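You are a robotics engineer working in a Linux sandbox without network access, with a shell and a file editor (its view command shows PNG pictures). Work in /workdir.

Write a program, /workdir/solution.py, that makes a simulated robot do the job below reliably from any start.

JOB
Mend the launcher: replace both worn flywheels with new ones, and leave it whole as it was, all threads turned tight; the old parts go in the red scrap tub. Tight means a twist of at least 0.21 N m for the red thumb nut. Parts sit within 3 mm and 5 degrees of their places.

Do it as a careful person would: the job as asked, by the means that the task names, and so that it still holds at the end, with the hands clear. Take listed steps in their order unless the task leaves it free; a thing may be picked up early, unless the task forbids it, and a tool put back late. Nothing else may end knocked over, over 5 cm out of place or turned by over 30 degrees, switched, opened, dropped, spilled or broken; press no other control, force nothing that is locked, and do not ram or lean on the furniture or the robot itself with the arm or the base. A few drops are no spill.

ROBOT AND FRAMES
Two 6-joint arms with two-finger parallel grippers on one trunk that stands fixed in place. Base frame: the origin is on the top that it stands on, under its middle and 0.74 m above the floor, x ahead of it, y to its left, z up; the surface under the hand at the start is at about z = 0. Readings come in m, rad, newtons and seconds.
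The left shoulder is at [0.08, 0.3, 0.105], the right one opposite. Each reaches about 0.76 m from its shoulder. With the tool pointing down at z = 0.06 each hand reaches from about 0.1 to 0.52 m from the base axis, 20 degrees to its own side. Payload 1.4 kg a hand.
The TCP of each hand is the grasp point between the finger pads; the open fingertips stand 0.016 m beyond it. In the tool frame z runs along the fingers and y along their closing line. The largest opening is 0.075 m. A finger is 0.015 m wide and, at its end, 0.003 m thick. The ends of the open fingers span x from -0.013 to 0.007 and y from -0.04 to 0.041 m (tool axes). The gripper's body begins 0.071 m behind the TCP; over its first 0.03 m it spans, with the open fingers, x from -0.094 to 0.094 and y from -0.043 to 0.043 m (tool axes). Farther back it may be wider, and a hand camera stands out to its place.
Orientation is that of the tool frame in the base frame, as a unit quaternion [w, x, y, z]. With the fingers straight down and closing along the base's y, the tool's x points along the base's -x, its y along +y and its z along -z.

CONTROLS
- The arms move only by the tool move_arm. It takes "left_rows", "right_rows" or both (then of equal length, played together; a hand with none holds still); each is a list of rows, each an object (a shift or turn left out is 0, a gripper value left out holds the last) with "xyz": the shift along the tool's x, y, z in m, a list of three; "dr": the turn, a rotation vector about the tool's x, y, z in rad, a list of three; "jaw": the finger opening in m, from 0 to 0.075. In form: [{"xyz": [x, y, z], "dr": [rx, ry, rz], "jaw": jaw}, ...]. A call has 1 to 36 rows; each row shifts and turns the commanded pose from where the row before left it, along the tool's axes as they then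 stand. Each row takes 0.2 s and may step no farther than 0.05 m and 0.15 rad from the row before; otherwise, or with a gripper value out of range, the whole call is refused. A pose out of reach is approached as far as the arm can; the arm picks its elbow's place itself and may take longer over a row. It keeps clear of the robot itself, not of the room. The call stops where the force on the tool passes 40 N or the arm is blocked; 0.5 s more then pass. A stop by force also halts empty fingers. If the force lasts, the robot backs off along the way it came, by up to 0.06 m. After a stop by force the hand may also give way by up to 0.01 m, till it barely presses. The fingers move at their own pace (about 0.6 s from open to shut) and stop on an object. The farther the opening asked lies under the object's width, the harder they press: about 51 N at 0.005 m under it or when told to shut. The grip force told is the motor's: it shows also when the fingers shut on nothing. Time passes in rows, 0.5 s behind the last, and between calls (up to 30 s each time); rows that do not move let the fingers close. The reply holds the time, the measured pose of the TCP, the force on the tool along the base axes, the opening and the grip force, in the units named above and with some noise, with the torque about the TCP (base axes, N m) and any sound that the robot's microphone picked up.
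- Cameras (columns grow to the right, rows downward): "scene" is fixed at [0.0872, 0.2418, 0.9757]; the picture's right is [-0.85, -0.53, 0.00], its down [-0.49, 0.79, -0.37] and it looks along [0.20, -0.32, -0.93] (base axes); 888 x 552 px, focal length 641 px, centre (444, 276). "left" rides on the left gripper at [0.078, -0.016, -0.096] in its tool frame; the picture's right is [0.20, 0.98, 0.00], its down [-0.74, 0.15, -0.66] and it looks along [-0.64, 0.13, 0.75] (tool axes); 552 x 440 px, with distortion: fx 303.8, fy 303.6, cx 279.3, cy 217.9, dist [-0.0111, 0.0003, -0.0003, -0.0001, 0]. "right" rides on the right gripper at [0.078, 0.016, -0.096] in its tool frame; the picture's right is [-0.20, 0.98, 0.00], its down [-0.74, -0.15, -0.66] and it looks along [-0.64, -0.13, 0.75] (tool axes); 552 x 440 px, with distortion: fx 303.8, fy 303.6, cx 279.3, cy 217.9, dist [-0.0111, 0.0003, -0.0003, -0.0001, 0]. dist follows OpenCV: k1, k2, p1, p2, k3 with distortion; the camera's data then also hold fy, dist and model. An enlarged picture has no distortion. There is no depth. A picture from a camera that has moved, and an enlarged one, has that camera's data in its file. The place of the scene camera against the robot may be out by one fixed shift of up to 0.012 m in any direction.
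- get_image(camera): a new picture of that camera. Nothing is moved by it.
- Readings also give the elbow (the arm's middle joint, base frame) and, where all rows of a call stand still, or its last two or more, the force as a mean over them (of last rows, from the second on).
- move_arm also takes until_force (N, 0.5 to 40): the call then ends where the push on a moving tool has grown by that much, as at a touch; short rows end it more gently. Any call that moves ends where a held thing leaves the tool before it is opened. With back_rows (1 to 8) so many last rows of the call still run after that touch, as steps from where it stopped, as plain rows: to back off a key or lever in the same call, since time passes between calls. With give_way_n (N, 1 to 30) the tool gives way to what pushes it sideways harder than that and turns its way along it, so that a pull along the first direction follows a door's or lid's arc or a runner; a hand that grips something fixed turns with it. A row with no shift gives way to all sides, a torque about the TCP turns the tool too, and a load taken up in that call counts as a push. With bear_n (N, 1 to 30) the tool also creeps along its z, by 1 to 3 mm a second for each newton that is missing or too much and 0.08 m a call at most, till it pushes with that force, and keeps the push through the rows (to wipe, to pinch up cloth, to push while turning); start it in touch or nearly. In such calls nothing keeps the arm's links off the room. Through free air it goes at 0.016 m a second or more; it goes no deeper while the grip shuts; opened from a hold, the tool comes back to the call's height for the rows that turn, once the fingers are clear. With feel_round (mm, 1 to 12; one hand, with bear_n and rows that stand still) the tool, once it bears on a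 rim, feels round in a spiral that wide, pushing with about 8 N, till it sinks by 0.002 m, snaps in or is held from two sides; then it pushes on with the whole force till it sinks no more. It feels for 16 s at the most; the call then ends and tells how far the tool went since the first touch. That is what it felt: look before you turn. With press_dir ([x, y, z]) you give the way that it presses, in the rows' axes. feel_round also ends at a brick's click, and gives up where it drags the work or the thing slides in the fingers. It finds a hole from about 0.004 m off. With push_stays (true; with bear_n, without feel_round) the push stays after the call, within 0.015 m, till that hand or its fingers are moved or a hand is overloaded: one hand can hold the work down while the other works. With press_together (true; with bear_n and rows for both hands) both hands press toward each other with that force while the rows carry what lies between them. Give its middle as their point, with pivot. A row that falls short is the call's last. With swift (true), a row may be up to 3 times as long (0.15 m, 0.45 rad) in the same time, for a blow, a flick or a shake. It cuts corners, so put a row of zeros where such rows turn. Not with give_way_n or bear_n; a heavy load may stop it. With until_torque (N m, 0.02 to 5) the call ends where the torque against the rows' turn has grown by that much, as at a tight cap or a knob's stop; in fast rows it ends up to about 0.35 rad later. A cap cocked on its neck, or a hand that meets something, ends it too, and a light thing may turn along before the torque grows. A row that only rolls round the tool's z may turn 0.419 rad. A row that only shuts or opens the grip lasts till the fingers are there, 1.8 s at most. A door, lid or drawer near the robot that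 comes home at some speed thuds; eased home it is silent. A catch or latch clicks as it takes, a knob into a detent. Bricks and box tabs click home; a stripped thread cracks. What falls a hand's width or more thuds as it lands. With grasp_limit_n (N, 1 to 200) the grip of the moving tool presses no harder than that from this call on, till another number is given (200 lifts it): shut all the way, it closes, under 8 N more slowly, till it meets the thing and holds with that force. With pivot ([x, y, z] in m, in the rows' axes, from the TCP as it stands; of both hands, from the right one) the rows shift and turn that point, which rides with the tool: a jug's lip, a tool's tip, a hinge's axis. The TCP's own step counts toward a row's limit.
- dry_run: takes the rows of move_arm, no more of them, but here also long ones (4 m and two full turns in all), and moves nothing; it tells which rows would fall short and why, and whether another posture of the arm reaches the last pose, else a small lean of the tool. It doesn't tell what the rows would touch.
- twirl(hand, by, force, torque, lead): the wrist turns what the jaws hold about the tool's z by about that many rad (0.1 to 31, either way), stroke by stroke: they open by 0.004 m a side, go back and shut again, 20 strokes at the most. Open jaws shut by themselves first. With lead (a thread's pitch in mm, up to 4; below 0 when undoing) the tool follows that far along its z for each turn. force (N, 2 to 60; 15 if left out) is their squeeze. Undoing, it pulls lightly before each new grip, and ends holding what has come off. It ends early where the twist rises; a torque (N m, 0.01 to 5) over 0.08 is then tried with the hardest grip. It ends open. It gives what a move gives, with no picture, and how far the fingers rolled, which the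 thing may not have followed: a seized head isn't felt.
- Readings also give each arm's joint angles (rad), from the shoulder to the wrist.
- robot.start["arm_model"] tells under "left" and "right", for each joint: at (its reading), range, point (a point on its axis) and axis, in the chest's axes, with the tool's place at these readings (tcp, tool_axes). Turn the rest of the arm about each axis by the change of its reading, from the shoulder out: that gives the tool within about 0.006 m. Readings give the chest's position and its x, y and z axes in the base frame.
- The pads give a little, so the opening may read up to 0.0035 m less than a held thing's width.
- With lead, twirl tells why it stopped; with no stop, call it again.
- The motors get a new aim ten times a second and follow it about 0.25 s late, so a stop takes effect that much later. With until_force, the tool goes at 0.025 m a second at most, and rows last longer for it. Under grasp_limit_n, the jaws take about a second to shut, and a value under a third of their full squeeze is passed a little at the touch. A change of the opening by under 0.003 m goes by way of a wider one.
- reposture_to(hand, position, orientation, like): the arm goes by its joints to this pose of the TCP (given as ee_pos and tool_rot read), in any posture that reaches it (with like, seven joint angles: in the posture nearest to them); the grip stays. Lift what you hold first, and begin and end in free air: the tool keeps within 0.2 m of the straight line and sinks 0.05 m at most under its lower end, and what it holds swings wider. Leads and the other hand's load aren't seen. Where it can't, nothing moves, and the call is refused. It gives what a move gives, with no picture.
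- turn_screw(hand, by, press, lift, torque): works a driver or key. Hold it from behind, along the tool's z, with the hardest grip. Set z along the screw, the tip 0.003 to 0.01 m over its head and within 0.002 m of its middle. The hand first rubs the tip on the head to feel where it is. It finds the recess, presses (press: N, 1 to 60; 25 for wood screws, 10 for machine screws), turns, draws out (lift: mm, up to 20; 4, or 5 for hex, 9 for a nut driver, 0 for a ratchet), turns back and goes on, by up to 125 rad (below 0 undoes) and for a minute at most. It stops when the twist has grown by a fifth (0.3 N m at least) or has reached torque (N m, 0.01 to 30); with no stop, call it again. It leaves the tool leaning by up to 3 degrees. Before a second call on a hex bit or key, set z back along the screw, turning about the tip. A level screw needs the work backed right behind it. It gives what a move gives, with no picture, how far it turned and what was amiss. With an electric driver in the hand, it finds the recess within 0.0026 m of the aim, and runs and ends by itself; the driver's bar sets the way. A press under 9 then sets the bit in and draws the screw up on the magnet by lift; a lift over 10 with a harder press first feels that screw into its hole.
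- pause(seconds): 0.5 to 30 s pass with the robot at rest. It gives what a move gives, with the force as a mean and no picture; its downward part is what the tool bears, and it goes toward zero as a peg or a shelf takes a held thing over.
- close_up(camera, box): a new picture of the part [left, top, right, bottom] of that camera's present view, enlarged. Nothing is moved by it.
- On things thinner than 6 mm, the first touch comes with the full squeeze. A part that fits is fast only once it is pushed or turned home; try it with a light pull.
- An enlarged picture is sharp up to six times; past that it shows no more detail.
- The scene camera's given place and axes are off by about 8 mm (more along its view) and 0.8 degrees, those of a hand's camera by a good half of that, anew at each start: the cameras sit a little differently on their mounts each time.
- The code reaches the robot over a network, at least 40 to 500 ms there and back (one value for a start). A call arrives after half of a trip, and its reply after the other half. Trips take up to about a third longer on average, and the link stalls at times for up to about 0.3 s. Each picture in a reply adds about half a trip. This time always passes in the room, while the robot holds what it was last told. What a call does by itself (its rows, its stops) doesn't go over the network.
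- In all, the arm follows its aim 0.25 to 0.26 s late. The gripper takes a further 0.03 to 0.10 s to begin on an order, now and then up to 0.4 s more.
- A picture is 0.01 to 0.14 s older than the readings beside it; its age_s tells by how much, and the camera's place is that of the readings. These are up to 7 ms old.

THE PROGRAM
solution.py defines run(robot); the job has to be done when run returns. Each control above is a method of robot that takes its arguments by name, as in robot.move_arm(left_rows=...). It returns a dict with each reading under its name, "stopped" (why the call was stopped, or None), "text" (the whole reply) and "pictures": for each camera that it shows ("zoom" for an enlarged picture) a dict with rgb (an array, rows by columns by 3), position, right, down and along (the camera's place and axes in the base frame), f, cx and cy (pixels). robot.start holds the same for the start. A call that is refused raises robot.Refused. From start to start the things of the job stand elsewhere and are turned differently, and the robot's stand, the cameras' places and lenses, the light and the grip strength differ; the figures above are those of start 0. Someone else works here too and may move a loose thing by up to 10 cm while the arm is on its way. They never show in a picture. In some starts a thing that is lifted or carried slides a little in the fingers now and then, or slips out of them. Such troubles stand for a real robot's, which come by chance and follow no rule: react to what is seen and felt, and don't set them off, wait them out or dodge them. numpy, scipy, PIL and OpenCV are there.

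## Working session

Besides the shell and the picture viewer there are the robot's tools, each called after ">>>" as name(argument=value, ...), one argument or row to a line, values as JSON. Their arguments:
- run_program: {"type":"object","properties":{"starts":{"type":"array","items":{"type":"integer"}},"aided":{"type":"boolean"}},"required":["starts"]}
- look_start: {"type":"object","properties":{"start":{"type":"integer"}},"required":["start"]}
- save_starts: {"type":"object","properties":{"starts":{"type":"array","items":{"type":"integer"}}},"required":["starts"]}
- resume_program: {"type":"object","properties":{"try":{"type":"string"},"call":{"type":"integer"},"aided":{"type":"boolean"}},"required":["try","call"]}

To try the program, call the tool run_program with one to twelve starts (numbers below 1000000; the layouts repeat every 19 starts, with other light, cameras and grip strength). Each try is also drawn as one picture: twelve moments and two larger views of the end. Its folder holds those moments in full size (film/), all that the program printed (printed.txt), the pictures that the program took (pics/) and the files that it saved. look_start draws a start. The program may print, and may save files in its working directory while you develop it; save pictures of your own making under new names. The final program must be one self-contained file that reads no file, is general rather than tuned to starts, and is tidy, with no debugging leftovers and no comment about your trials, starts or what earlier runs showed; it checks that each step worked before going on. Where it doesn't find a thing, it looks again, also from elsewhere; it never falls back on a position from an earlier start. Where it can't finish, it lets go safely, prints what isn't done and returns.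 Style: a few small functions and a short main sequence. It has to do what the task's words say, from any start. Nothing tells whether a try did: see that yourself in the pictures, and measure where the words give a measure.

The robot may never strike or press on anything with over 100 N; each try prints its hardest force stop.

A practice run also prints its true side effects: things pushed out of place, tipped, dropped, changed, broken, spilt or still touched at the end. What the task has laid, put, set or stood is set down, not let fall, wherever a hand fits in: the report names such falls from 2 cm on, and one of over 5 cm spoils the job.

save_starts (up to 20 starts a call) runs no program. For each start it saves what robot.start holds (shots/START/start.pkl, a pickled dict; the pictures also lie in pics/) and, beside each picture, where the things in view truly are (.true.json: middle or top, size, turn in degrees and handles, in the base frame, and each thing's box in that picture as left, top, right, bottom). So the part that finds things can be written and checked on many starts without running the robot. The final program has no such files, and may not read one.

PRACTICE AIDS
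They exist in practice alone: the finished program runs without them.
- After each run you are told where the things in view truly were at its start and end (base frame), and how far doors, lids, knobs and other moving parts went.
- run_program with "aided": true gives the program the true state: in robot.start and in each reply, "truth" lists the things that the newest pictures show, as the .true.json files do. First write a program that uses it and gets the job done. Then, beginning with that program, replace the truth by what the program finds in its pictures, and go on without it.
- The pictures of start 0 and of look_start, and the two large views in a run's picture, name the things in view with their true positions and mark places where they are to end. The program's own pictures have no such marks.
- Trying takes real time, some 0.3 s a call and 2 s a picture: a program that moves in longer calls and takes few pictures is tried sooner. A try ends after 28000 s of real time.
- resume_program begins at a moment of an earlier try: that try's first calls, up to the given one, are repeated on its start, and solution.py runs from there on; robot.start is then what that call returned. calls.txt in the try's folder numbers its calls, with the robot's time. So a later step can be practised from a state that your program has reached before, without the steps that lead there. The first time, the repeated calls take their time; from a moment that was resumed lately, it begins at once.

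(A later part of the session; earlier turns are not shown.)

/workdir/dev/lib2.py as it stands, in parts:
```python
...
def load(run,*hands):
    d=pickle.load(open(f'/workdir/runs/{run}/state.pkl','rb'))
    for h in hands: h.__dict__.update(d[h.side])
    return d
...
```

```bash
cd /workdir && ls . src dev runs | head -100 && cat src/a_geometry.py
```

```text
.:
dev
pics
runs
shots
solution.py
src
start0

dev:
bund.py
col.py
collect.py
e1.py
e10.py
e11.py
e12.py
e2.py
e3.py
e4.py
e5.py
e6.py
e7.py
e8.py
e9.py
fing.pkl
fing.py
fit1.pkl
kin.py
lib0.py
lib1.py
lib2.py
mont.py
t1.py
t2.py
t3.py
t4.py
t5.py
vis0.py

runs:
002_start0
003_start0
003_start15
003_start4
003_start5
004_start16
004_start6
005_start0
005_start10
005_start15
005_start7
006_start0
007_start0
008_start0
009_start0
010_start0
011_start0
012_start0
013_start0
014_start0
015_start0
016_start0
017_start0
018_start1
018_start12
018_start17
018_start18
018_start2
018_start3
018_start8
018_start9

src:
a_geometry.py
"""Mend the launcher: nuts and guard off, worn wheels to the tub, new wheels on, guard and nuts back.

Poses are 4x4 matrices in the base frame; lengths are in m, angles in rad.
"""
import cv2
import numpy as np
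from scipy.spatial import cKDTree
from scipy.spatial.transform import Rotation

UP = np.array([0.0, 0.0, 1.0])


class Trouble(Exception):
    """A step did not work."""


# ---------------------------------------------------------------- poses

def pose(place=(0, 0, 0), turn=(0, 0, 0)):
    """The pose(s) with this place and rotation vector."""
    place, turn = np.broadcast_arrays(np.asarray(place, float), np.asarray(turn, float))
    T = np.tile(np.eye(4), place.shape[:-1] + (1, 1))
    T[..., :3, :3] = Rotation.from_rotvec(turn.reshape(-1, 3).copy()).as_matrix().reshape(turn.shape + (3,))
    T[..., :3, 3] = place
    return T


def framed(place, axes):
    return pose(place, Rotation.from_matrix(np.transpose(axes)).as_rotvec())


def twist(T):
    """Place and rotation vector of a pose as one 6-vector."""
    return np.r_[T[:3, 3], Rotation.from_matrix(T[:3, :3]).as_rotvec()]


def inv(T):
    return np.linalg.inv(T)


def rotate(T, v):
    return np.einsum("...ij,...j->...i", T[..., :3, :3], v)


def apply(T, points):
    return rotate(T, points) + T[..., :3, 3]


def adjoint(T):
    """Carries a small twist from the frame T to the frame that T is given in."""
    R = T[:3, :3]
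    return np.block([[R, np.cross(T[:3, 3], R.T).T], [np.zeros((3, 3)), R]])


def about(point, turn):
    return pose(point, turn) @ pose(-np.asarray(point))


def raised(T, height):
    return pose(np.multiply.outer(height, UP)) @ T


def heading(T):
    return np.arctan2(T[1, 0], T[0, 0])


def level(T, z):
    """The pose T stood upright at height z."""
    return pose([T[0, 3], T[1, 3], z], heading(T) * UP)


def angle(axis, u, v):
    """The turn about a unit axis that takes u toward v."""
    return np.arctan2(np.cross(u, v) @ axis, np.sum(u * v, -1) - (u @ axis) * (v @ axis))


def between(A, B, step, swing):
    """Evenly spaced poses after A up to B."""
    d = twist(inv(A) @ B)
    n = int(np.ceil(max(np.linalg.norm(d[:3]) / step, np.linalg.norm(d[3:]) / swing, 1e-6)))
    parts = np.outer(np.arange(1, n + 1) / n, d)
    return A @ pose(parts[:, :3], parts[:, 3:])


# ---------------------------------------------------------------- arm kinematics

class Arm:
    """Base turn, three parallel hinges and two wrist joints whose axes cross."""
    JOINTS = [0, 1, 3, 4, 5, 6]
    MARGIN = np.array([0.05, 0.05, 0.05, 0.06, 0.1, 0.08])
    LEAST_BEND = 0.55

    def __init__(self, start, side):
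        model, chest = start["arm_model"][side], np.array(start["chest position"])
        self.at, limits, points, axes = (np.array(model[k])[self.JOINTS] for k in ("at", "range", "point", "axis"))
        self.low, self.high = limits[:, 0] + self.MARGIN, limits[:, 1] - self.MARGIN
        self.low[2] = self.LEAST_BEND
        self.points, self.axes = points + chest, axes / np.linalg.norm(axes, axis=1)[:, None]
        self.tool = framed(model["tcp"] + chest, model["tool_axes"])
        self.wrist = self.points[5] + self.axes[5] * ((self.points[4] - self.points[5]) @ self.axes[5])

    def turn(self, joint, by):
        return about(self.points[joint], np.multiply.outer(by, self.axes[joint]))

    def forward(self, q):
        T = self.tool
        for joint in reversed(range(6)):
            T = self.turn(joint, q[..., joint] - self.at[joint]) @ T
        return T

    def inverse(self, T):
        """Joint angles for the tool pose(s) T, elbow up; the elbow is straight where T is too far."""
        (base, shoulder, elbow, hinge), (up, across, _, _, sway, roll) = self.points[:4], self.axes
        G = T @ inv(self.tool)
        q0 = angle(up, np.cross(across, UP), apply(G, self.wrist) - base)
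        G = self.turn(0, -q0) @ G
        aim = rotate(G, roll)
        lean = np.arcsin(np.clip(aim @ across, -1, 1)) - np.arcsin(roll @ across)
        q4 = lean * np.sign(np.cross(sway, roll) @ across)
        pitch = angle(across, rotate(self.turn(4, q4), roll), aim)
        q5 = angle(roll, across, rotate(self.turn(4, -q4) @ self.turn(1, -pitch) @ G, across))
        span = apply(G, self.wrist) + rotate(self.turn(1, pitch), hinge - self.wrist) - shoulder
        upper, fore = elbow - shoulder, hinge - elbow
        bend = (np.sum(span ** 2, -1) - upper @ upper - fore @ fore) / (2 * np.linalg.norm(upper) * np.linalg.norm(fore))
        q2 = np.arccos(np.clip(bend, -1, 1)) - angle(across, upper, fore)
        q1 = angle(across, apply(self.turn(2, q2), hinge) - shoulder, span)
        return self.at + np.stack([q0, q1, q2, pitch - q1 - q2, q4, q5], -1)
```

```bash
cd /workdir && cat dev/lib2.py && cat dev/collect.py
```

```text
import numpy as np, cv2, pickle, os
from scipy.spatial.transform import Rotation as Rot
np.set_printoptions(precision=4,suppress=True,linewidth=170)
MODEL=pickle.load(open('/workdir/shots/0/start.pkl','rb'))
def rv(v): return cv2.Rodrigues(np.asarray(v,float))[0]
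def vr(R): return Rot.from_matrix(R).as_rotvec()
def pose(p=(0,0,0),R=np.eye(3)):
    T=np.eye(4);T[:3,:3]=R;T[:3,3]=p;return T
def inv(T): return pose(-T[:3,:3].T@T[:3,3],T[:3,:3].T)
def apply(T,X): return np.asarray(X)@T[:3,:3].T+T[:3,3]
def exp(d): return pose(d[:3],rv(d[3:]))
def log(T): return np.r_[T[:3,3],vr(T[:3,:3])]
def down(yaw): return rv([0,0,yaw])@np.diag([-1.,1,-1])
def adj(T):
    R,p=T[:3,:3],T[:3,3];A=np.zeros((6,6));A[:3,:3]=A[3:,3:]=R;A[:3,3:]=np.cross(p,R.T).T;return A
def box(lo,hi,bevel=0.0):
    lo,hi=np.array(lo,float),np.array(hi,float);out=[]
    for k in range(3):
        cut=np.where(np.arange(3)==k,0,bevel)
        out+=[np.where([i&1,i&2,i&4],hi-cut,lo+cut) for i in range(8)]
    return np.array(out)
def rings(x,*rz,n=72):
    a=np.arange(n)*2*np.pi/n
    return np.vstack([np.c_[x+r*np.cos(a),r*np.sin(a),np.full(n,z)] for r,z in rz])
FINGERS=np.array([[5.91,-21.58,-46.04],[5.57,-7.82,-12.4],[5.57,-2.81,15.58],[2.29,-0.83,18.31],[-10.19,0.13,10.66],[-59.26,-2.94,-45.61],
 [-48.69,1.78,-33.37],[-7.26,-0.43,13.91],[4.31,0.01,15.35],[5.69,2.38,15.34],[5.94,7.07,-12.46],[6.25,19.63,-43.32]])/1000
def fingers(side,w):
    X=FINGERS+np.outer(np.repeat([-w/2,w/2],6),[0,1,0])
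    return (X if side=='left' else (X*[1,-1,1])[::-1]).reshape(2,6,3)
def sample(img,u):
    u=u.astype(np.float32)
    return cv2.remap(img,u[...,0],u[...,1],cv2.INTER_LINEAR,borderMode=cv2.BORDER_CONSTANT,borderValue=0)
class View:
    def __init__(s,pic):
        s.rgb=pic['rgb'];s.h,s.w=s.rgb.shape[:2]
        s.f=np.array([pic['f'],pic.get('fy',pic['f'])]);s.c=np.array([pic['cx'],pic['cy']])-0.5
        s.dist=np.array(pic.get('dist',np.zeros(5)),float)
        s.given=pose(pic['position'],Rot.from_matrix(np.c_[pic['right'],pic['down'],pic['along']]).as_matrix())
        s.img=s.rgb.astype(np.float32)
        g=cv2.GaussianBlur(s.img,(0,0),0.7)+6
        a=np.log(g[...,0]/g[...,1]);b=np.log(g[...,1]/g[...,2]);v=g.max(2)
        s.a,s.b,s.v=a,b,v;s.lum=np.log(g.mean(2)+4)
        m={}
        m['orange']=(a>0.52)&(b>0.33)&(b>0.55*a)
        m['red']=(a>0.52)&~m['orange']
        m['green']=a<-0.3
        neutral=(a<0.2)&(b<0.27)&~m['green']
        m['light']=neutral&(v>95)
        m['table']=~neutral&(a<0.52)&(a>0.12)&(v>60)
        m['dark']=(a<0.52)&~m['green']&~m['light']&~m['table']
        s.m={k:x.astype(np.float32) for k,x in m.items()}
        s.hidden=np.zeros((s.h,s.w),np.uint8)
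    def distort(s,n):
        x,y=n[...,0],n[...,1];r2=np.minimum(x*x+y*y,3);k1,k2,p1,p2,k3=s.dist
        k=1+r2*(k1+r2*(k2+r2*k3))
        return np.stack([x*k+2*p1*x*y+p2*(r2+2*x*x),y*k+p1*(r2+2*y*y)+2*p2*x*y],-1)*s.f+s.c
    def px(s,X): return s.distort(X[...,:2]/np.maximum(X[...,2:],0.005))
    def ray(s,u):
        u=np.asarray(u,float);n=(u-s.c)/s.f
        for _ in range(8): n=n+(u-s.distort(n))/s.f
        return np.concatenate([n,np.ones(n.shape[:-1]+(1,))],-1)
    def cover(s,mask,X,grow=3):
        u=cv2.convexHull(np.clip(s.px(X),-9000,9000).astype(np.int32))
        cv2.fillConvexPoly(mask,u,1);cv2.polylines(mask,[u],True,1,2*grow+1)
def subpix(view,u,nor,s0):
    t=np.arange(-3,3.01,0.5)
    for _ in range(2):
        P=(sample(view.img,u[:,None]+(s0[:,None]+t)[...,None]*nor[:,None])/255)**GAMMA
        ci,co=P[:,:2].mean(1),P[:,-2:].mean(1);dc=ci-co
        w=np.clip(((P-co[:,None])*dc[:,None]).sum(2)/((dc*dc).sum(1)[:,None]+1e-9),-0.2,1.2)
        s0=s0+np.clip((w.mean(1)-0.5)*6.5,-1.5,1.5)
    return s0
GAMMA=1.0
def outline(view,X,gap=4.0):
    X=X[X[:,2]>0.02]
    if len(X)<3: return np.zeros((0,3)),np.zeros((0,2)),np.zeros((0,2))
    n=X[:,:2]/X[:,2:]
    idx=cv2.convexHull((n*1000).astype(np.float32),returnPoints=False)[:,0]
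    idx=np.r_[idx,idx[0]];n=n[idx];z=X[idx,2]
    d=np.diff(n,axis=0);l=np.linalg.norm(d,axis=1)+1e-12;cum=np.r_[0,np.cumsum(l)]
    t=np.arange(0.5*gap/view.f[0],cum[-1],gap/view.f[0]);k=np.searchsorted(cum,t)-1;a=(t-cum[k])/l[k]
    m=n[k]+a[:,None]*d[k];zz=1/((1-a)/z[k]+a/z[k+1])
    nor=np.c_[d[k,1],-d[k,0]]/l[k,None]
    nor*=np.sign(((m-n.mean(0))*nor).sum(1))[:,None]
    u=view.distort(m)
    ok=(np.abs(m)<1.6).all(1)&(u[:,0]>3)&(u[:,0]<view.w-4)&(u[:,1]>3)&(u[:,1]<view.h-4)
    return (np.c_[m,np.ones(len(m))]*zz[:,None])[ok],u[ok],nor[ok]
def edges(view,u,nor,inside,outside,reach):
    s=np.arange(-reach-6,reach+7,dtype=float)
    U=u[:,None]+s[None,:,None]*nor[:,None];free=1-view.hidden
    mi=sample(sum(view.m[c] for c in inside)*free,U);mo=sample(sum(view.m[c] for c in outside)*free,U)
    n=2*reach+1
    sc=sum(mi[:,6-k:6-k+n] for k in (2,3,4))*sum(mo[:,6+k:6+k+n] for k in (2,3,4))/9
    sc2=sc+0.1*(mi[:,5:5+n]+mo[:,7:7+n])-0.3*np.abs(s[6:-6])/(reach+3)
    j=sc2.argmax(1);ok=sc[np.arange(len(j)),j]>0.6
    return subpix(view,u,nor,s[6:-6][j]),ok
def solve(view,T,T0,P0,X,U,N,W,reach):
    for it in range(6):
        Y=apply(T,X);r=((view.px(Y)-U)*N).sum(1)
        g=np.c_[N*view.f/Y[:,2:],-(N*view.f*Y[:,:2]).sum(1)/Y[:,2]**2]@T[:3,:3]
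        J=np.c_[g,np.cross(X,g)]
        c=max(0.6,reach/(3+it));w=W/(1+(r/c)**2)**2/max(1,c)**2
        H=J.T@(J*w[:,None])
        T=T@exp(-np.linalg.solve(H+P0,J.T@(w*r)+P0@log(inv(T0)@T)))
    return T,H,r
def fit(view,T0,cov,bodies,reaches,T=None):
    """T0: object in camera, cov: its covariance in the object's frame."""
    T=T0.copy() if T is None else T;P0=np.linalg.inv(cov);info=None
    for reach in reaches:
        out=[];covered=view.hidden.copy();seen=0
        for bi,(pts,inside,outside,wt) in enumerate(bodies):
            Y=apply(T,pts)
            if inside:
                X,u,nor=outline(view,Y);k=covered[u[:,1].astype(int),u[:,0].astype(int)]==0
                X,u,nor=X[k],u[k],nor[k];seen+=len(u)
                if len(u):
                    s0,ok=edges(view,u,nor,inside,outside,reach)
                    out.append((apply(inv(T),X[ok]),(u+s0[:,None]*nor)[ok],nor[ok],np.full(ok.sum(),wt*1.0),np.full(ok.sum(),bi)))
            view.cover(covered,Y)
        if not out: return T,dict(good=0,seen=0,H=np.zeros((6,6)),U=[],r=[])
        X,U,N,W,I=map(np.concatenate,zip(*out))
        T,H,r=solve(view,T,T0,P0,X,U,N,W,reach)
        info=dict(X=X,U=U,N=N,r=r,I=I,H=H,W=W,seen=seen,good=int((np.abs(r)<1).sum()))
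    return T,info
def finger_points(view,T,side,w):
    Y,N=[],[]
    for F in fingers(side,w):
        for a,b in zip(apply(T,F[:-1]),apply(T,F[1:])):
            d=view.px(b)-view.px(a);n=int(np.clip(np.linalg.norm(d)/4,2,12))
            Y+=[a+(b-a)*(k+1)/(n+1) for k in range(n)];N+=[np.array([d[1],-d[0]])/np.linalg.norm(d)]*n
    return np.array(Y),np.array(N)
def fit_mount(view,nominal,side,w):
    T0=inv(nominal);Y,N=finger_points(view,T0,side,w)
    g=np.mgrid[-9:9.1:0.6,-9:9.1:0.6,-15:15.1:1.2].reshape(3,-1).T*1e-3
    U=view.px(Y[None]+g[:,None]);sc=np.clip(sample(view.lum,U+2*N)-sample(view.lum,U-2*N),-0.5,0.5).mean(1)
    T=pose(g[sc.argmax()])@T0;A=adj(inv(T0));P0=np.linalg.inv(A@np.diag(np.array([.003,.003,.005,.005,.005,.005])**2)@A.T)
    for reach in (4,3,2):
        Y,N=finger_points(view,T,side,w);u=view.px(Y);s=np.arange(-reach,reach+0.1,0.5);U=u[:,None]+s[None,:,None]*N[:,None]
        G=sample(view.lum,U+1.5*N[:,None])-sample(view.lum,U-1.5*N[:,None]);ok=G.max(1)>0.15
        s0=subpix(view,u,N,s[G.argmax(1)])
        T,H,r=solve(view,T,T0,P0,apply(inv(T),Y[ok]),(u+s0[:,None]*N)[ok],N[ok],np.full(ok.sum(),8.),reach)
    return inv(T),(np.abs(r)<0.7).sum()/len(Y)
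def draw(view,T,bodies,info=None,k=2,im=None):
    if im is None:
        im=view.rgb.copy();im[view.hidden>0]=im[view.hidden>0]//2+np.uint8([0,0,60])
        im=cv2.resize(im,None,fx=k,fy=k,interpolation=cv2.INTER_CUBIC)
    for b in bodies:
        X,u,n=outline(view,apply(T,b[0]))
        for p in u: cv2.circle(im,tuple(((p+0.5)*k).astype(int)),1,(0,0,255),-1)
    if info:
        for p,r in zip(info['U'],info['r']): cv2.circle(im,tuple(((p+0.5)*k).astype(int)),1,(0,255,0) if abs(r)<0.7 else (255,255,0),-1)
    return im
GUARD=(box([-.128,-.026,.1],[.128,.026,.108],.0005),['orange'],['table','light'],1)
PLATE=(box([-.1296,-.0594,.012],[.1296,.0594,.012]),['light'],['table'],1)
def NUT(x,z=0.108): return (rings(x,(.01465,z+.0139),(.01465,z+.0043)),['red'],['orange','table','light'],.3)
RAILS=[(box([x-.005,-.064,.012],[x+.005,.064,.048]),None,None,0) for x in (-.013,.013)]
POSTS=[(rings(x,(.008,.012),(.008,.1),n=12),None,None,0) for x in (-.11,.11)]
class Arm:
    def __init__(s, start, side):
        m=start['arm_model'][side]
        s.idx=[0,1,3,4,5,6]
        s.at=np.array(m['at'])[s.idx]; s.rng=np.array(m['range'])[s.idx]
        s.pt=np.array(m['point'])[s.idx]+np.array(start['chest position'])
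        s.ax=np.array(m['axis'])[s.idx]; s.ax/=np.linalg.norm(s.ax,axis=1)[:,None]
        s.T0=pose(np.array(m['tcp'])+np.array(start['chest position']),Rot.from_matrix(np.array(m['tool_axes']).T).as_matrix())
    def fk(s,q):
        T=np.eye(4);A=[];P=[]
        for i in range(6):
            A.append(T[:3,:3]@s.ax[i]);P.append(apply(T,s.pt[i]))
            R=rv(s.ax[i]*(q[i]-s.at[i]));T=T@pose(s.pt[i]-R@s.pt[i],R)
        T=T@s.T0;A=np.array(A)
        return T,np.vstack([np.cross(A,T[:3,3]-np.array(P)).T,A.T])
    def ik(s,T,q=None):
        q=s.at.copy() if q is None else q.copy()
        for _ in range(60):
            F,J=s.fk(q);e=np.r_[T[:3,3]-F[:3,3],vr(T[:3,:3]@F[:3,:3].T)]
            if np.abs(e).max()<1e-5:break
            d=np.linalg.solve(J.T@J+1e-5*np.eye(6),J.T@e)
            q+=d*min(1,0.4/np.abs(d).max())
        return q,np.abs(e).max()
LOG=[]
def note(*a):
    with open('notes.txt','a') as f: print(*a,file=f)
class Hand:
    def __init__(s,robot,side):
        s.robot,s.side=robot,side; s.arm=Arm(MODEL,side)
        s.take(robot.start if side+'_ee_pos' in robot.start else robot.pause(seconds=0.5))
        s.x=np.zeros(12);s.P=np.diag(np.array([.02,.015,.015,.05,.05,.05,.012,.012,.008,.001,.001,.001])**2)
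        s.fix=np.eye(4)
    def take(s,r):
        s.r=r; k=s.side;q=r[k+'_tool_rot']
        s.read=pose(r[k+'_ee_pos'],Rot.from_quat([q[1],q[2],q[3],q[0]]).as_matrix()); s.q=np.array(r[k+'_joint angles'])[s.arm.idx]
        s.f=np.array(r[k+'_contact_force']); s.m=np.array(r[k+'_moment']); s.w=r[k+'_width']; s.g=r[k+'_grip_force']
        return r
    def model(s,q,x=None):
        x=s.x if x is None else x
        return pose(x[6:9])@s.arm.fk(q+x[:6])[0]@pose(x[9:])
    def tool(s,x=None): return s.model(s.q,x)@inv(s.arm.fk(s.q)[0])@s.read
    @property
    def T(s): return s.fix@s.tool()
    @property
    def p(s): return s.T[:3,3]
    def joints(s,T):
        q,e=s.arm.ik(pose(-s.x[6:9])@T@pose(-s.x[9:]));return q-s.x[:6],e
    def ok(s,T,m=0.03):
        q,e=s.joints(T)
        return e<1e-3 and (q>s.arm.rng[:,0]+m).all() and (q<s.arm.rng[:,1]-m).all() and q[2]>0.5
    def say(s,tag=''):
        extra=[l for l in s.r['text'].split('\n') if not l.startswith(('left_','right_','chest','t:','left joints','right joints'))]
        note(f"{tag:10s} t={s.r['t']} {s.side[0]} p={(s.p*1000).round(1)} z={s.T[:2,2].round(3)} f={s.f} m={s.m} w={s.w} g={s.g} q6={s.q[5]}",extra or '')
    def rows(s,rows,**k):
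        return s.take(s.robot.move_arm(**{s.side+'_rows':rows},**k))
    def lean(s,p,yaw,tilt=0.0):
        d=np.array(p[:2])-s.arm.pt[0][:2]; d/=np.linalg.norm(d)
        while True:
            T=pose(p,rv(np.array([d[1],-d[0],0])*tilt)@down(yaw))
            if s.ok(T) or tilt>1.2: return T
            tilt+=0.02
    def radial(s,p): return np.arctan2(p[1]-s.arm.pt[0][1],p[0]-s.arm.pt[0][0])
    def goto(s,*poses,jaw=None,step=0.03,astep=0.12,**k):
        rows=[];A=s.arm.fk(s.joints(s.tool())[0])[0]
        for T in poses:
            B=s.arm.fk(s.joints(inv(s.fix)@T)[0])[0]
            d=B[:3,3]-A[:3,3];w=vr(A[:3,:3].T@B[:3,:3]);n=max(1,int(np.ceil(max(np.linalg.norm(d)/step,np.linalg.norm(w)/astep))))
            rows+=[{'xyz':((A[:3,:3]@rv(w*i/n)).T@d/n).tolist(),'dr':(w/n).tolist()} for i in range(n)]
            A=B
        if jaw is not None: rows[0]['jaw']=jaw
        for i in range(0,len(rows),36):
            r=s.rows(rows[i:i+36],**k)
            if r['stopped']:break
        return r
    def shift(s,d,**k): return s.goto(pose(d)@s.T,**k)
    def pic(s,tag='',box=None):
        r=s.robot.get_image(camera=s.side) if box is None else s.robot.close_up(camera=s.side,box=[int(b) for b in box])
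        pc=r['pictures'][s.side if box is None else 'zoom'];v=View(pc);s.truth=r.get('truth')
        if not hasattr(s,'mount'):
            s.nominal=inv(s.read)@v.given;s.mount,g=fit_mount(v,s.nominal,s.side,s.w);note('mount',s.side,log(inv(s.nominal)@s.mount)*1000,g)
        for F in fingers(s.side,s.w):
            Y=apply(inv(s.mount),F);u=v.px(Y);u=np.vstack([u,[u[-1,0]+60,u[-1,1]+60],[u[-1,0]+60,4000],[u[0,0]-60,4000],[u[0,0]-60,u[0,1]+60]]).astype(np.int32)
            cv2.fillPoly(v.hidden,[u],1);cv2.polylines(v.hidden,[u],True,1,5)
        v.hidden[int(v.px(np.array([0,0.38,1]))[1]):]=1
        LOG.append(dict(tag=tag,side=s.side,read=s.read,q=s.q,w=s.w,f=s.f,pic=pc,truth=r.get('truth'),mount=s.mount,T=s.T,hidden=v.hidden))
        return v
    def locate(s,W,bodies,tag='',box=None,learn=True):
        v=s.pic(tag,box);T0=s.tool()
        J=np.array([log(inv(T0)@s.tool(s.x+1e-5*e))/1e-5 for e in np.eye(12)]).T
        Q=np.diag(np.array([.001]*3+[.005]*3)**2);S=J@s.P@J.T+Q;A=adj(inv(W)@T0)
        P=inv(T0@s.mount)@W;T=None
        if S[3,3]>0.02**2: T,info=fit(v,P,A@S@A.T,[b for b in bodies if b is not PLATE],(50,30,15,8))
        T,info=fit(v,P,A@S@A.T,bodies,(15,8,4,3),T)
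        true=W@inv(T)@inv(s.mount);e=log(inv(T0)@true)
        if learn:
            K=s.P@J.T@np.linalg.inv(S);post=np.linalg.inv(np.linalg.inv(S)+A.T@info['H']@A*0.3)
            s.x=s.x+K@e;s.P=s.P-K@(S-post)@K.T
        s.fix=true@inv(s.tool())
        note('  locate',tag,s.side,'e',(e[:3]*1000).round(1),np.degrees(e[3:]).round(2),info['good'],info['seen'],'p',(s.p*1000).round(1))
        LOG[-1].update(fit=T,W=W)
        cv2.imwrite(f'fit_{len(LOG):03d}_{tag}.jpg',draw(v,T,bodies,info)[...,::-1])
        return v
def save(*hands,**k):
    pickle.dump(LOG,open('log.pkl','wb'))
    pickle.dump(dict(k,**{h.side:{a:getattr(h,a) for a in('x','P','mount','nominal') if hasattr(h,a)} for h in hands}),open('state.pkl','wb'))
def load(run,*hands):
    d=pickle.load(open(f'/workdir/runs/{run}/state.pkl','rb'))
    for h in hands: h.__dict__.update(d[h.side])
    return d
def truth(r,*names):
    for t in (r.get('truth') if isinstance(r,dict) else r) or []:
        if any(n in t['name'] for n in names): note('    truth',t['name'],t.get('centre'),t['yaw'],t.get('tilt'))
def launcher_truth(start):
    a,b=sorted([np.array(t['centre']) for t in start['truth'] if t['name']=='red thumb nut'],key=lambda c:-c[1]);c=(a+b)/2
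    return pose([c[0],c[1],0],rv([0,0,np.arctan2(b[1]-a[1],b[0]-a[0])]))

def held(p,yaw,tilt=0.0): return pose(p,down(yaw)@rv([0,-tilt,0]))
def between(A,B,step,astep):
    d=B[:3,3]-A[:3,3];w=vr(A[:3,:3].T@B[:3,:3]);n=max(1,int(np.ceil(max(np.linalg.norm(d)/step,np.linalg.norm(w)/astep))))
    return [pose(A[:3,3]+d*i/n,A[:3,:3]@rv(w*i/n)) for i in range(1,n+1)]
def up(T,dz): return pose([0,0,dz])@T
def turned(T,c,a): return pose(c)@pose(R=rv([0,0,a]))@pose(-np.array(c))@T
MARGIN=np.array([.05,.05,.05,.06,.1,.08])
class Hand(Hand):
    cmd=None
    def joints(s,T):
        T=pose(-s.x[6:9])@inv(s.fix)@T@pose(-s.x[9:]);a=s.radial(T[:3,3]);q=s.arm.at.copy()
        q[0]=a*np.sign(s.arm.ax[0,2]);q[5]=np.sign(s.arm.ax[5,2])*np.clip((np.arctan2(-T[1,0],-T[0,0])-a+np.pi)%(2*np.pi)-np.pi,-2,2)
        q,e=s.arm.ik(T,q);return q-s.x[:6],e
    def ok(s,T):
        q,e=s.joints(T)
        return e<1e-3 and (q>s.arm.rng[:,0]+MARGIN).all() and (q<s.arm.rng[:,1]-MARGIN).all() and q[2]>0.55
    def leaned(s,T):
        a=s.radial(T[:3,3])
        for t in np.arange(0,1.2,0.02):
            L=pose(T[:3,3],rv(np.array([np.sin(a),-np.cos(a),0])*t)@T[:3,:3])
            if s.ok(L): return L
        raise RuntimeError(f'no reach {T}')
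    def play(s,*steps,step=0.04,astep=0.14,sync=True,**k):
        if sync or s.cmd is None: s.cmd=s.arm.fk(s.q)[0]
        rows=[]
        for T in steps:
            if np.isscalar(T): rows.append({'jaw':float(T)});continue
            if T is None: rows.append({});continue
            if not s.ok(T): note('   !! marginal reach',T[:3,3],s.joints(T))
            for B in between(s.cmd,s.arm.fk(s.joints(T)[0])[0],step,astep):
                d=log(inv(s.cmd)@B);rows.append({'xyz':d[:3].tolist(),'dr':d[3:].tolist()});s.cmd=B
        for i in range(0,len(rows),36):
            r=s.rows(rows[i:i+36],**k)
            if r['stopped'] or 'out of reach' in r['text']: s.cmd=None;break
        return r
    def travel(s,T,height,**k):
        A=s.T;ends=[s.leaned(up(X,max(0,height-X[2,3]))) for X in (A,T)]
        qa,qb=(s.joints(X)[0] for X in ends);way=[s.leaned(X) for X in between(A,up(A,max(0,height-A[2,3])),0.025,9)]
        n=int(np.ceil(max(np.abs(qb-qa)/[.09,.1,.1,.1,.1,.13])))
        for i in range(1,n+1):
            X=s.fix@s.model(qa+(qb-qa)*i/n);way.append(s.leaned(up(X,max(0,height-X[2,3]))))
        way+=[s.leaned(X) for X in between(up(T,max(0,height-T[2,3])),T,0.025,9)]
        return s.play(*way,step=0.048,astep=0.148,**k)
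    def zoom(s,box=(150,60,410,290)):
        return s.robot.close_up(camera=s.side,box=list(box))
def things(r,name): return [t for t in r['truth'] if t['name']==name]
def arc(H,p,tilt):
    a=H.radial(p);good=[x for x in np.arange(-2.4,2.41,0.05) if H.ok(held(p,a+x,tilt)) and H.ok(held(p+[0,0,.012],a+x,tilt))]
    return a+min(good),a+max(good)
def tr(H,*names):
    note('        ',*[f"{t['name'][:9]} {t.get('centre')} {t['yaw']} {t.get('tilt')};" for t in H.r['truth'] if any(n in t['name'] for n in names)])
def unscrew(H,n,tilt=0):
    lo,hi=arc(H,n,tilt);z=n[2];note('arc',lo,hi)
    def P(a,z): return held([n[0],n[1],z],a,tilt)
    H.play(P(lo,z));H.play(P(lo,z));done=0
    for k in range(20):
        dz=0.00125*(hi-lo)/6.283
        H.play(0.0,*[P(a,z+dz*(a-lo)/(hi-lo)) for a in np.linspace(lo,hi,11)[1:]],astep=0.44,swift=True,sync=False,grasp_limit_n=25);z+=dz;done+=hi-lo
        H.say('rolled');tr(H,'nut')
        if done>34:
            z0=H.p[2];H.play(P(hi,z+0.008),sync=False);H.say('pull')
            if H.p[2]-z0>0.004: return
        H.play(P(hi,z),0.042,*[P(a,z) for a in np.linspace(hi,lo,11)[1:]],astep=0.44,swift=True,sync=False)
def WHEEL(x=0,z=0.0,inside=('green',),outside=('table','light','dark')): return (rings(x,(.025,z),(.026,z+.001),(.026,z+.019),(.025,z+.02)),list(inside),list(outside),1)
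import pickle
def held(p,yaw,tilt=0.0): return pose(p,yaw*UP)@pose(turn=[0,np.pi-tilt,0])
class H0:
    def __init__(s,robot,side):
        s.robot,s.side,s.arm=robot,side,Arm(robot.start,side);s.take(robot.start)
    def take(s,r):
        w,*v=r[s.side+'_tool_rot'];s.read=pose(r[s.side+'_ee_pos'],Rotation.from_quat([*v,w]).as_rotvec());s.q=s.arm.inverse(s.read);s.w=r[s.side+'_width']
    def ok(s,T):
        q=s.arm.inverse(T);return ((q>s.arm.low)&(q<s.arm.high)).all(-1)
    def leaned(s,T):
        d=T[:3,3]-s.arm.points[0];a=np.cross(d,UP);a/=np.linalg.norm(a)
        L=about(T[:3,3],np.outer(np.arange(0,1.2,.02),a))@T;return L[s.ok(L).argmax()]
    def go(s,T,h=0.19):
        qa,qb=s.arm.inverse(s.leaned(raised(s.read,max(0,h-s.read[2,3])))),s.arm.inverse(s.leaned(raised(T,max(0,h-T[2,3]))))
        way=list(s.arm.forward(np.linspace(qa,qb,int(np.abs(qa-qb).max()/0.1)+2)))+[s.leaned(T)]
        A=s.read;rows=[]
        for X in way:
            for B in between(A,X,0.048,0.148):
                d=twist(inv(A)@B);rows.append({'xyz':d[:3].tolist(),'dr':d[3:].tolist()});A=B
        for i in range(0,len(rows),36):
            r=s.robot.move_arm(**{s.side+'_rows':rows[i:i+36]});s.take(r)
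            if r['stopped'] or 'reach' in r['text']: print(r['text'].split('\n')[-1][:150])
    def pic(s,tag,cam=None):
        r=s.robot.get_image(camera=cam or s.side);pc=r['pictures'][cam or s.side]
        LOG.append(dict(tag=tag,side=cam or s.side,read=s.read,w=s.w,pic=pc,truth=r.get('truth')))
    def at(s,az,r,z,roll):
        k=1 if s.side=='left' else -1
        return held(s.arm.points[0]*[1,1,0]+[r*np.cos(az),k*r*np.sin(az),z],k*(az+roll))
LOG=[]
def run(robot):
    L,R=H0(robot,'left'),H0(robot,'right')
    for H in (L,R): H.go(H.at(0.9,0.2,0.2,0))
    L.pic('scene','scene')
    for H in (L,R):
        for az,roll in ((0.5,0),(0,-0.0),(-0.4,-0.9),(-0.9,-0.9),(-0.9,0.5)):
            H.go(H.at(az,0.2,0.2,roll));H.pic('survey')
        g=[t for l in LOG for t in l['truth'] if t['name']=='wheel guard'][0];c=np.array(g['centre']);a=np.radians(g['yaw'])
        n=min([c+k*0.11*np.array([np.cos(a),np.sin(a),0]) for k in (-1,1)],key=lambda p:np.linalg.norm(p-H.arm.points[0]))
        d=n-H.arm.points[0];az=np.arctan2(d[1],d[0]);r=min(np.hypot(*d[:2]),0.42)
        for rr,z,roll in ((r-0.04,0.19,-0.7),(r-0.02,0.17,0.7),(r,0.165,0)):
            H.go(held(H.arm.points[0]*[1,1,0]+[rr*np.cos(az),rr*np.sin(az),z],az+roll),0.17);H.pic('near')
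        H.go(H.at(0.9,0.2,0.2,0))
    pickle.dump(dict(log=LOG,start={k:v for k,v in robot.start.items() if k!='pictures'}),open('log.pkl','wb'))
```

```bash
cd /workdir && cat > dev/m18.py <<'E'
import pickle,sys,cv2,numpy as np
s=sys.argv[1]
d=pickle.load(open(f'/workdir/runs/018_start{s}/log.pkl','rb'))
ims=[]
for l in d['log']:
    im=cv2.resize(l['pic']['rgb'],(331,264),interpolation=cv2.INTER_AREA)
    ims.append(im)
ims=ims[1:]+ims[:1]
while len(ims)%6: ims.append(ims[0]*0)
M=np.vstack([np.hstack(ims[i:i+6]) for i in range(0,len(ims),6)])
cv2.imwrite('/tmp/a.png',M[...,::-1])
print([ (l['tag'],l['side']) for l in d['log']]); print(d['log'][0]['truth'])
E
python3 dev/m18.py 18
```

```text
[('scene', 'scene'), ('survey', 'left'), ('survey', 'left'), ('survey', 'left'), ('survey', 'left'), ('survey', 'left'), ('near', 'left'), ('near', 'left'), ('near', 'left'), ('survey', 'right'), ('survey', 'right'), ('survey', 'right'), ('survey', 'right'), ('survey', 'right'), ('near', 'right'), ('near', 'right'), ('near', 'right')]
[{'name': 'launcher base', 'centre': [0.263, 0.056, 0.062], 'size': [0.26, 0.12, 0.124], 'yaw': -124.0, 'tilt': 0, 'foot_top_z': [0.0, 0.124]}, {'name': 'wheel guard', 'centre': [0.263, 0.056, 0.104], 'size': [0.256, 0.052, 0.008], 'yaw': -124.0, 'tilt': 0, 'foot_top_z': [0.1, 0.108]}, {'name': 'new flywheel', 'centre': [0.045, 0.152, 0.01], 'size': [0.052, 0.052, 0.02], 'yaw': 111.0, 'tilt': 0, 'foot_top_z': [0.0, 0.02]}, {'name': 'red thumb nut', 'centre': [0.324, 0.148, 0.115], 'size': [0.03, 0.03, 0.014], 'yaw': -124.0, 'tilt': 0, 'foot_top_z': [0.108, 0.122]}, {'name': 'red thumb nut', 'centre': [0.201, -0.035, 0.115], 'size': [0.03, 0.03, 0.014], 'yaw': -124.0, 'tilt': 0, 'foot_top_z': [0.108, 0.122]}, {'name': 'worn flywheel', 'centre': [0.291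, 0.099, 0.069], 'size': [0.052, 0.052, 0.02], 'yaw': -124.0, 'tilt': 0, 'foot_top_z': [0.059, 0.079]}, {'name': 'worn flywheel', 'centre': [0.234, 0.014, 0.069], 'size': [0.052, 0.052, 0.02], 'yaw': -124.0, 'tilt': 0, 'foot_top_z': [0.059, 0.079]}, {'name': 'red scrap tub', 'top': [0.282, -0.195, 0.004], 'size': [0.086, 0.146], 'yaw': -90.0}, {'name': 'steel axle', 'centre': [0.202, -0.46, 0.035], 'size': [0.008, 0.008, 0.06], 'yaw': -90.0, 'tilt': 0, 'foot_top_z': [0.005, 0.065]}, {'name': 'steel axle', 'centre': [0.202, -0.43, 0.035], 'size': [0.008, 0.008, 0.06], 'yaw': -90.0, 'tilt': 0, 'foot_top_z': [0.005, 0.065]}, {'name': 'steel axle', 'centre': [0.202, -0.4, 0.035], 'size': [0.008, 0.008, 0.06], 'yaw': -90.0, 'tilt': 0, 'foot_top_z': [0.005, 0.065]}, {'name': 'steel axle', 'centre': [0.202, -0.37, 0.035], 'size': [0.008, 0.008, 0.06], 'yaw': -90.0, 'tilt': 0, 'foot_top_z': [0.005, 0.065]}, {'name': 'axle block', 'centre': [0.202, -0.415, 0.011], 'size': [0.124, 0.036, 0.022], 'yaw': -90.0, 'tilt': 0, 'foot_top_z': [0.0, 0.022]}, {'name': 'crank pinion', 'centre': [0.282, -0.45, 0.028], 'size': [0.03, 0.028, 0.055], 'yaw': -90.0, 'tilt': 0, 'foot_top_z': [0.0, 0.055]}, {'name': 'double gear', 'centre': [0.287, -0.365, 0.01], 'size': [0.054, 0.054, 0.019], 'yaw': -73.0, 'tilt': 0, 'foot_top_z': [0.0, 0.019]}, {'name': 'double gear', 'centre': [0.362, -0.445, 0.01], 'size': [0.054, 0.054, 0.019], 'yaw': -56.0, 'tilt': 0, 'foot_top_z': [0.0, 0.019]}]
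```

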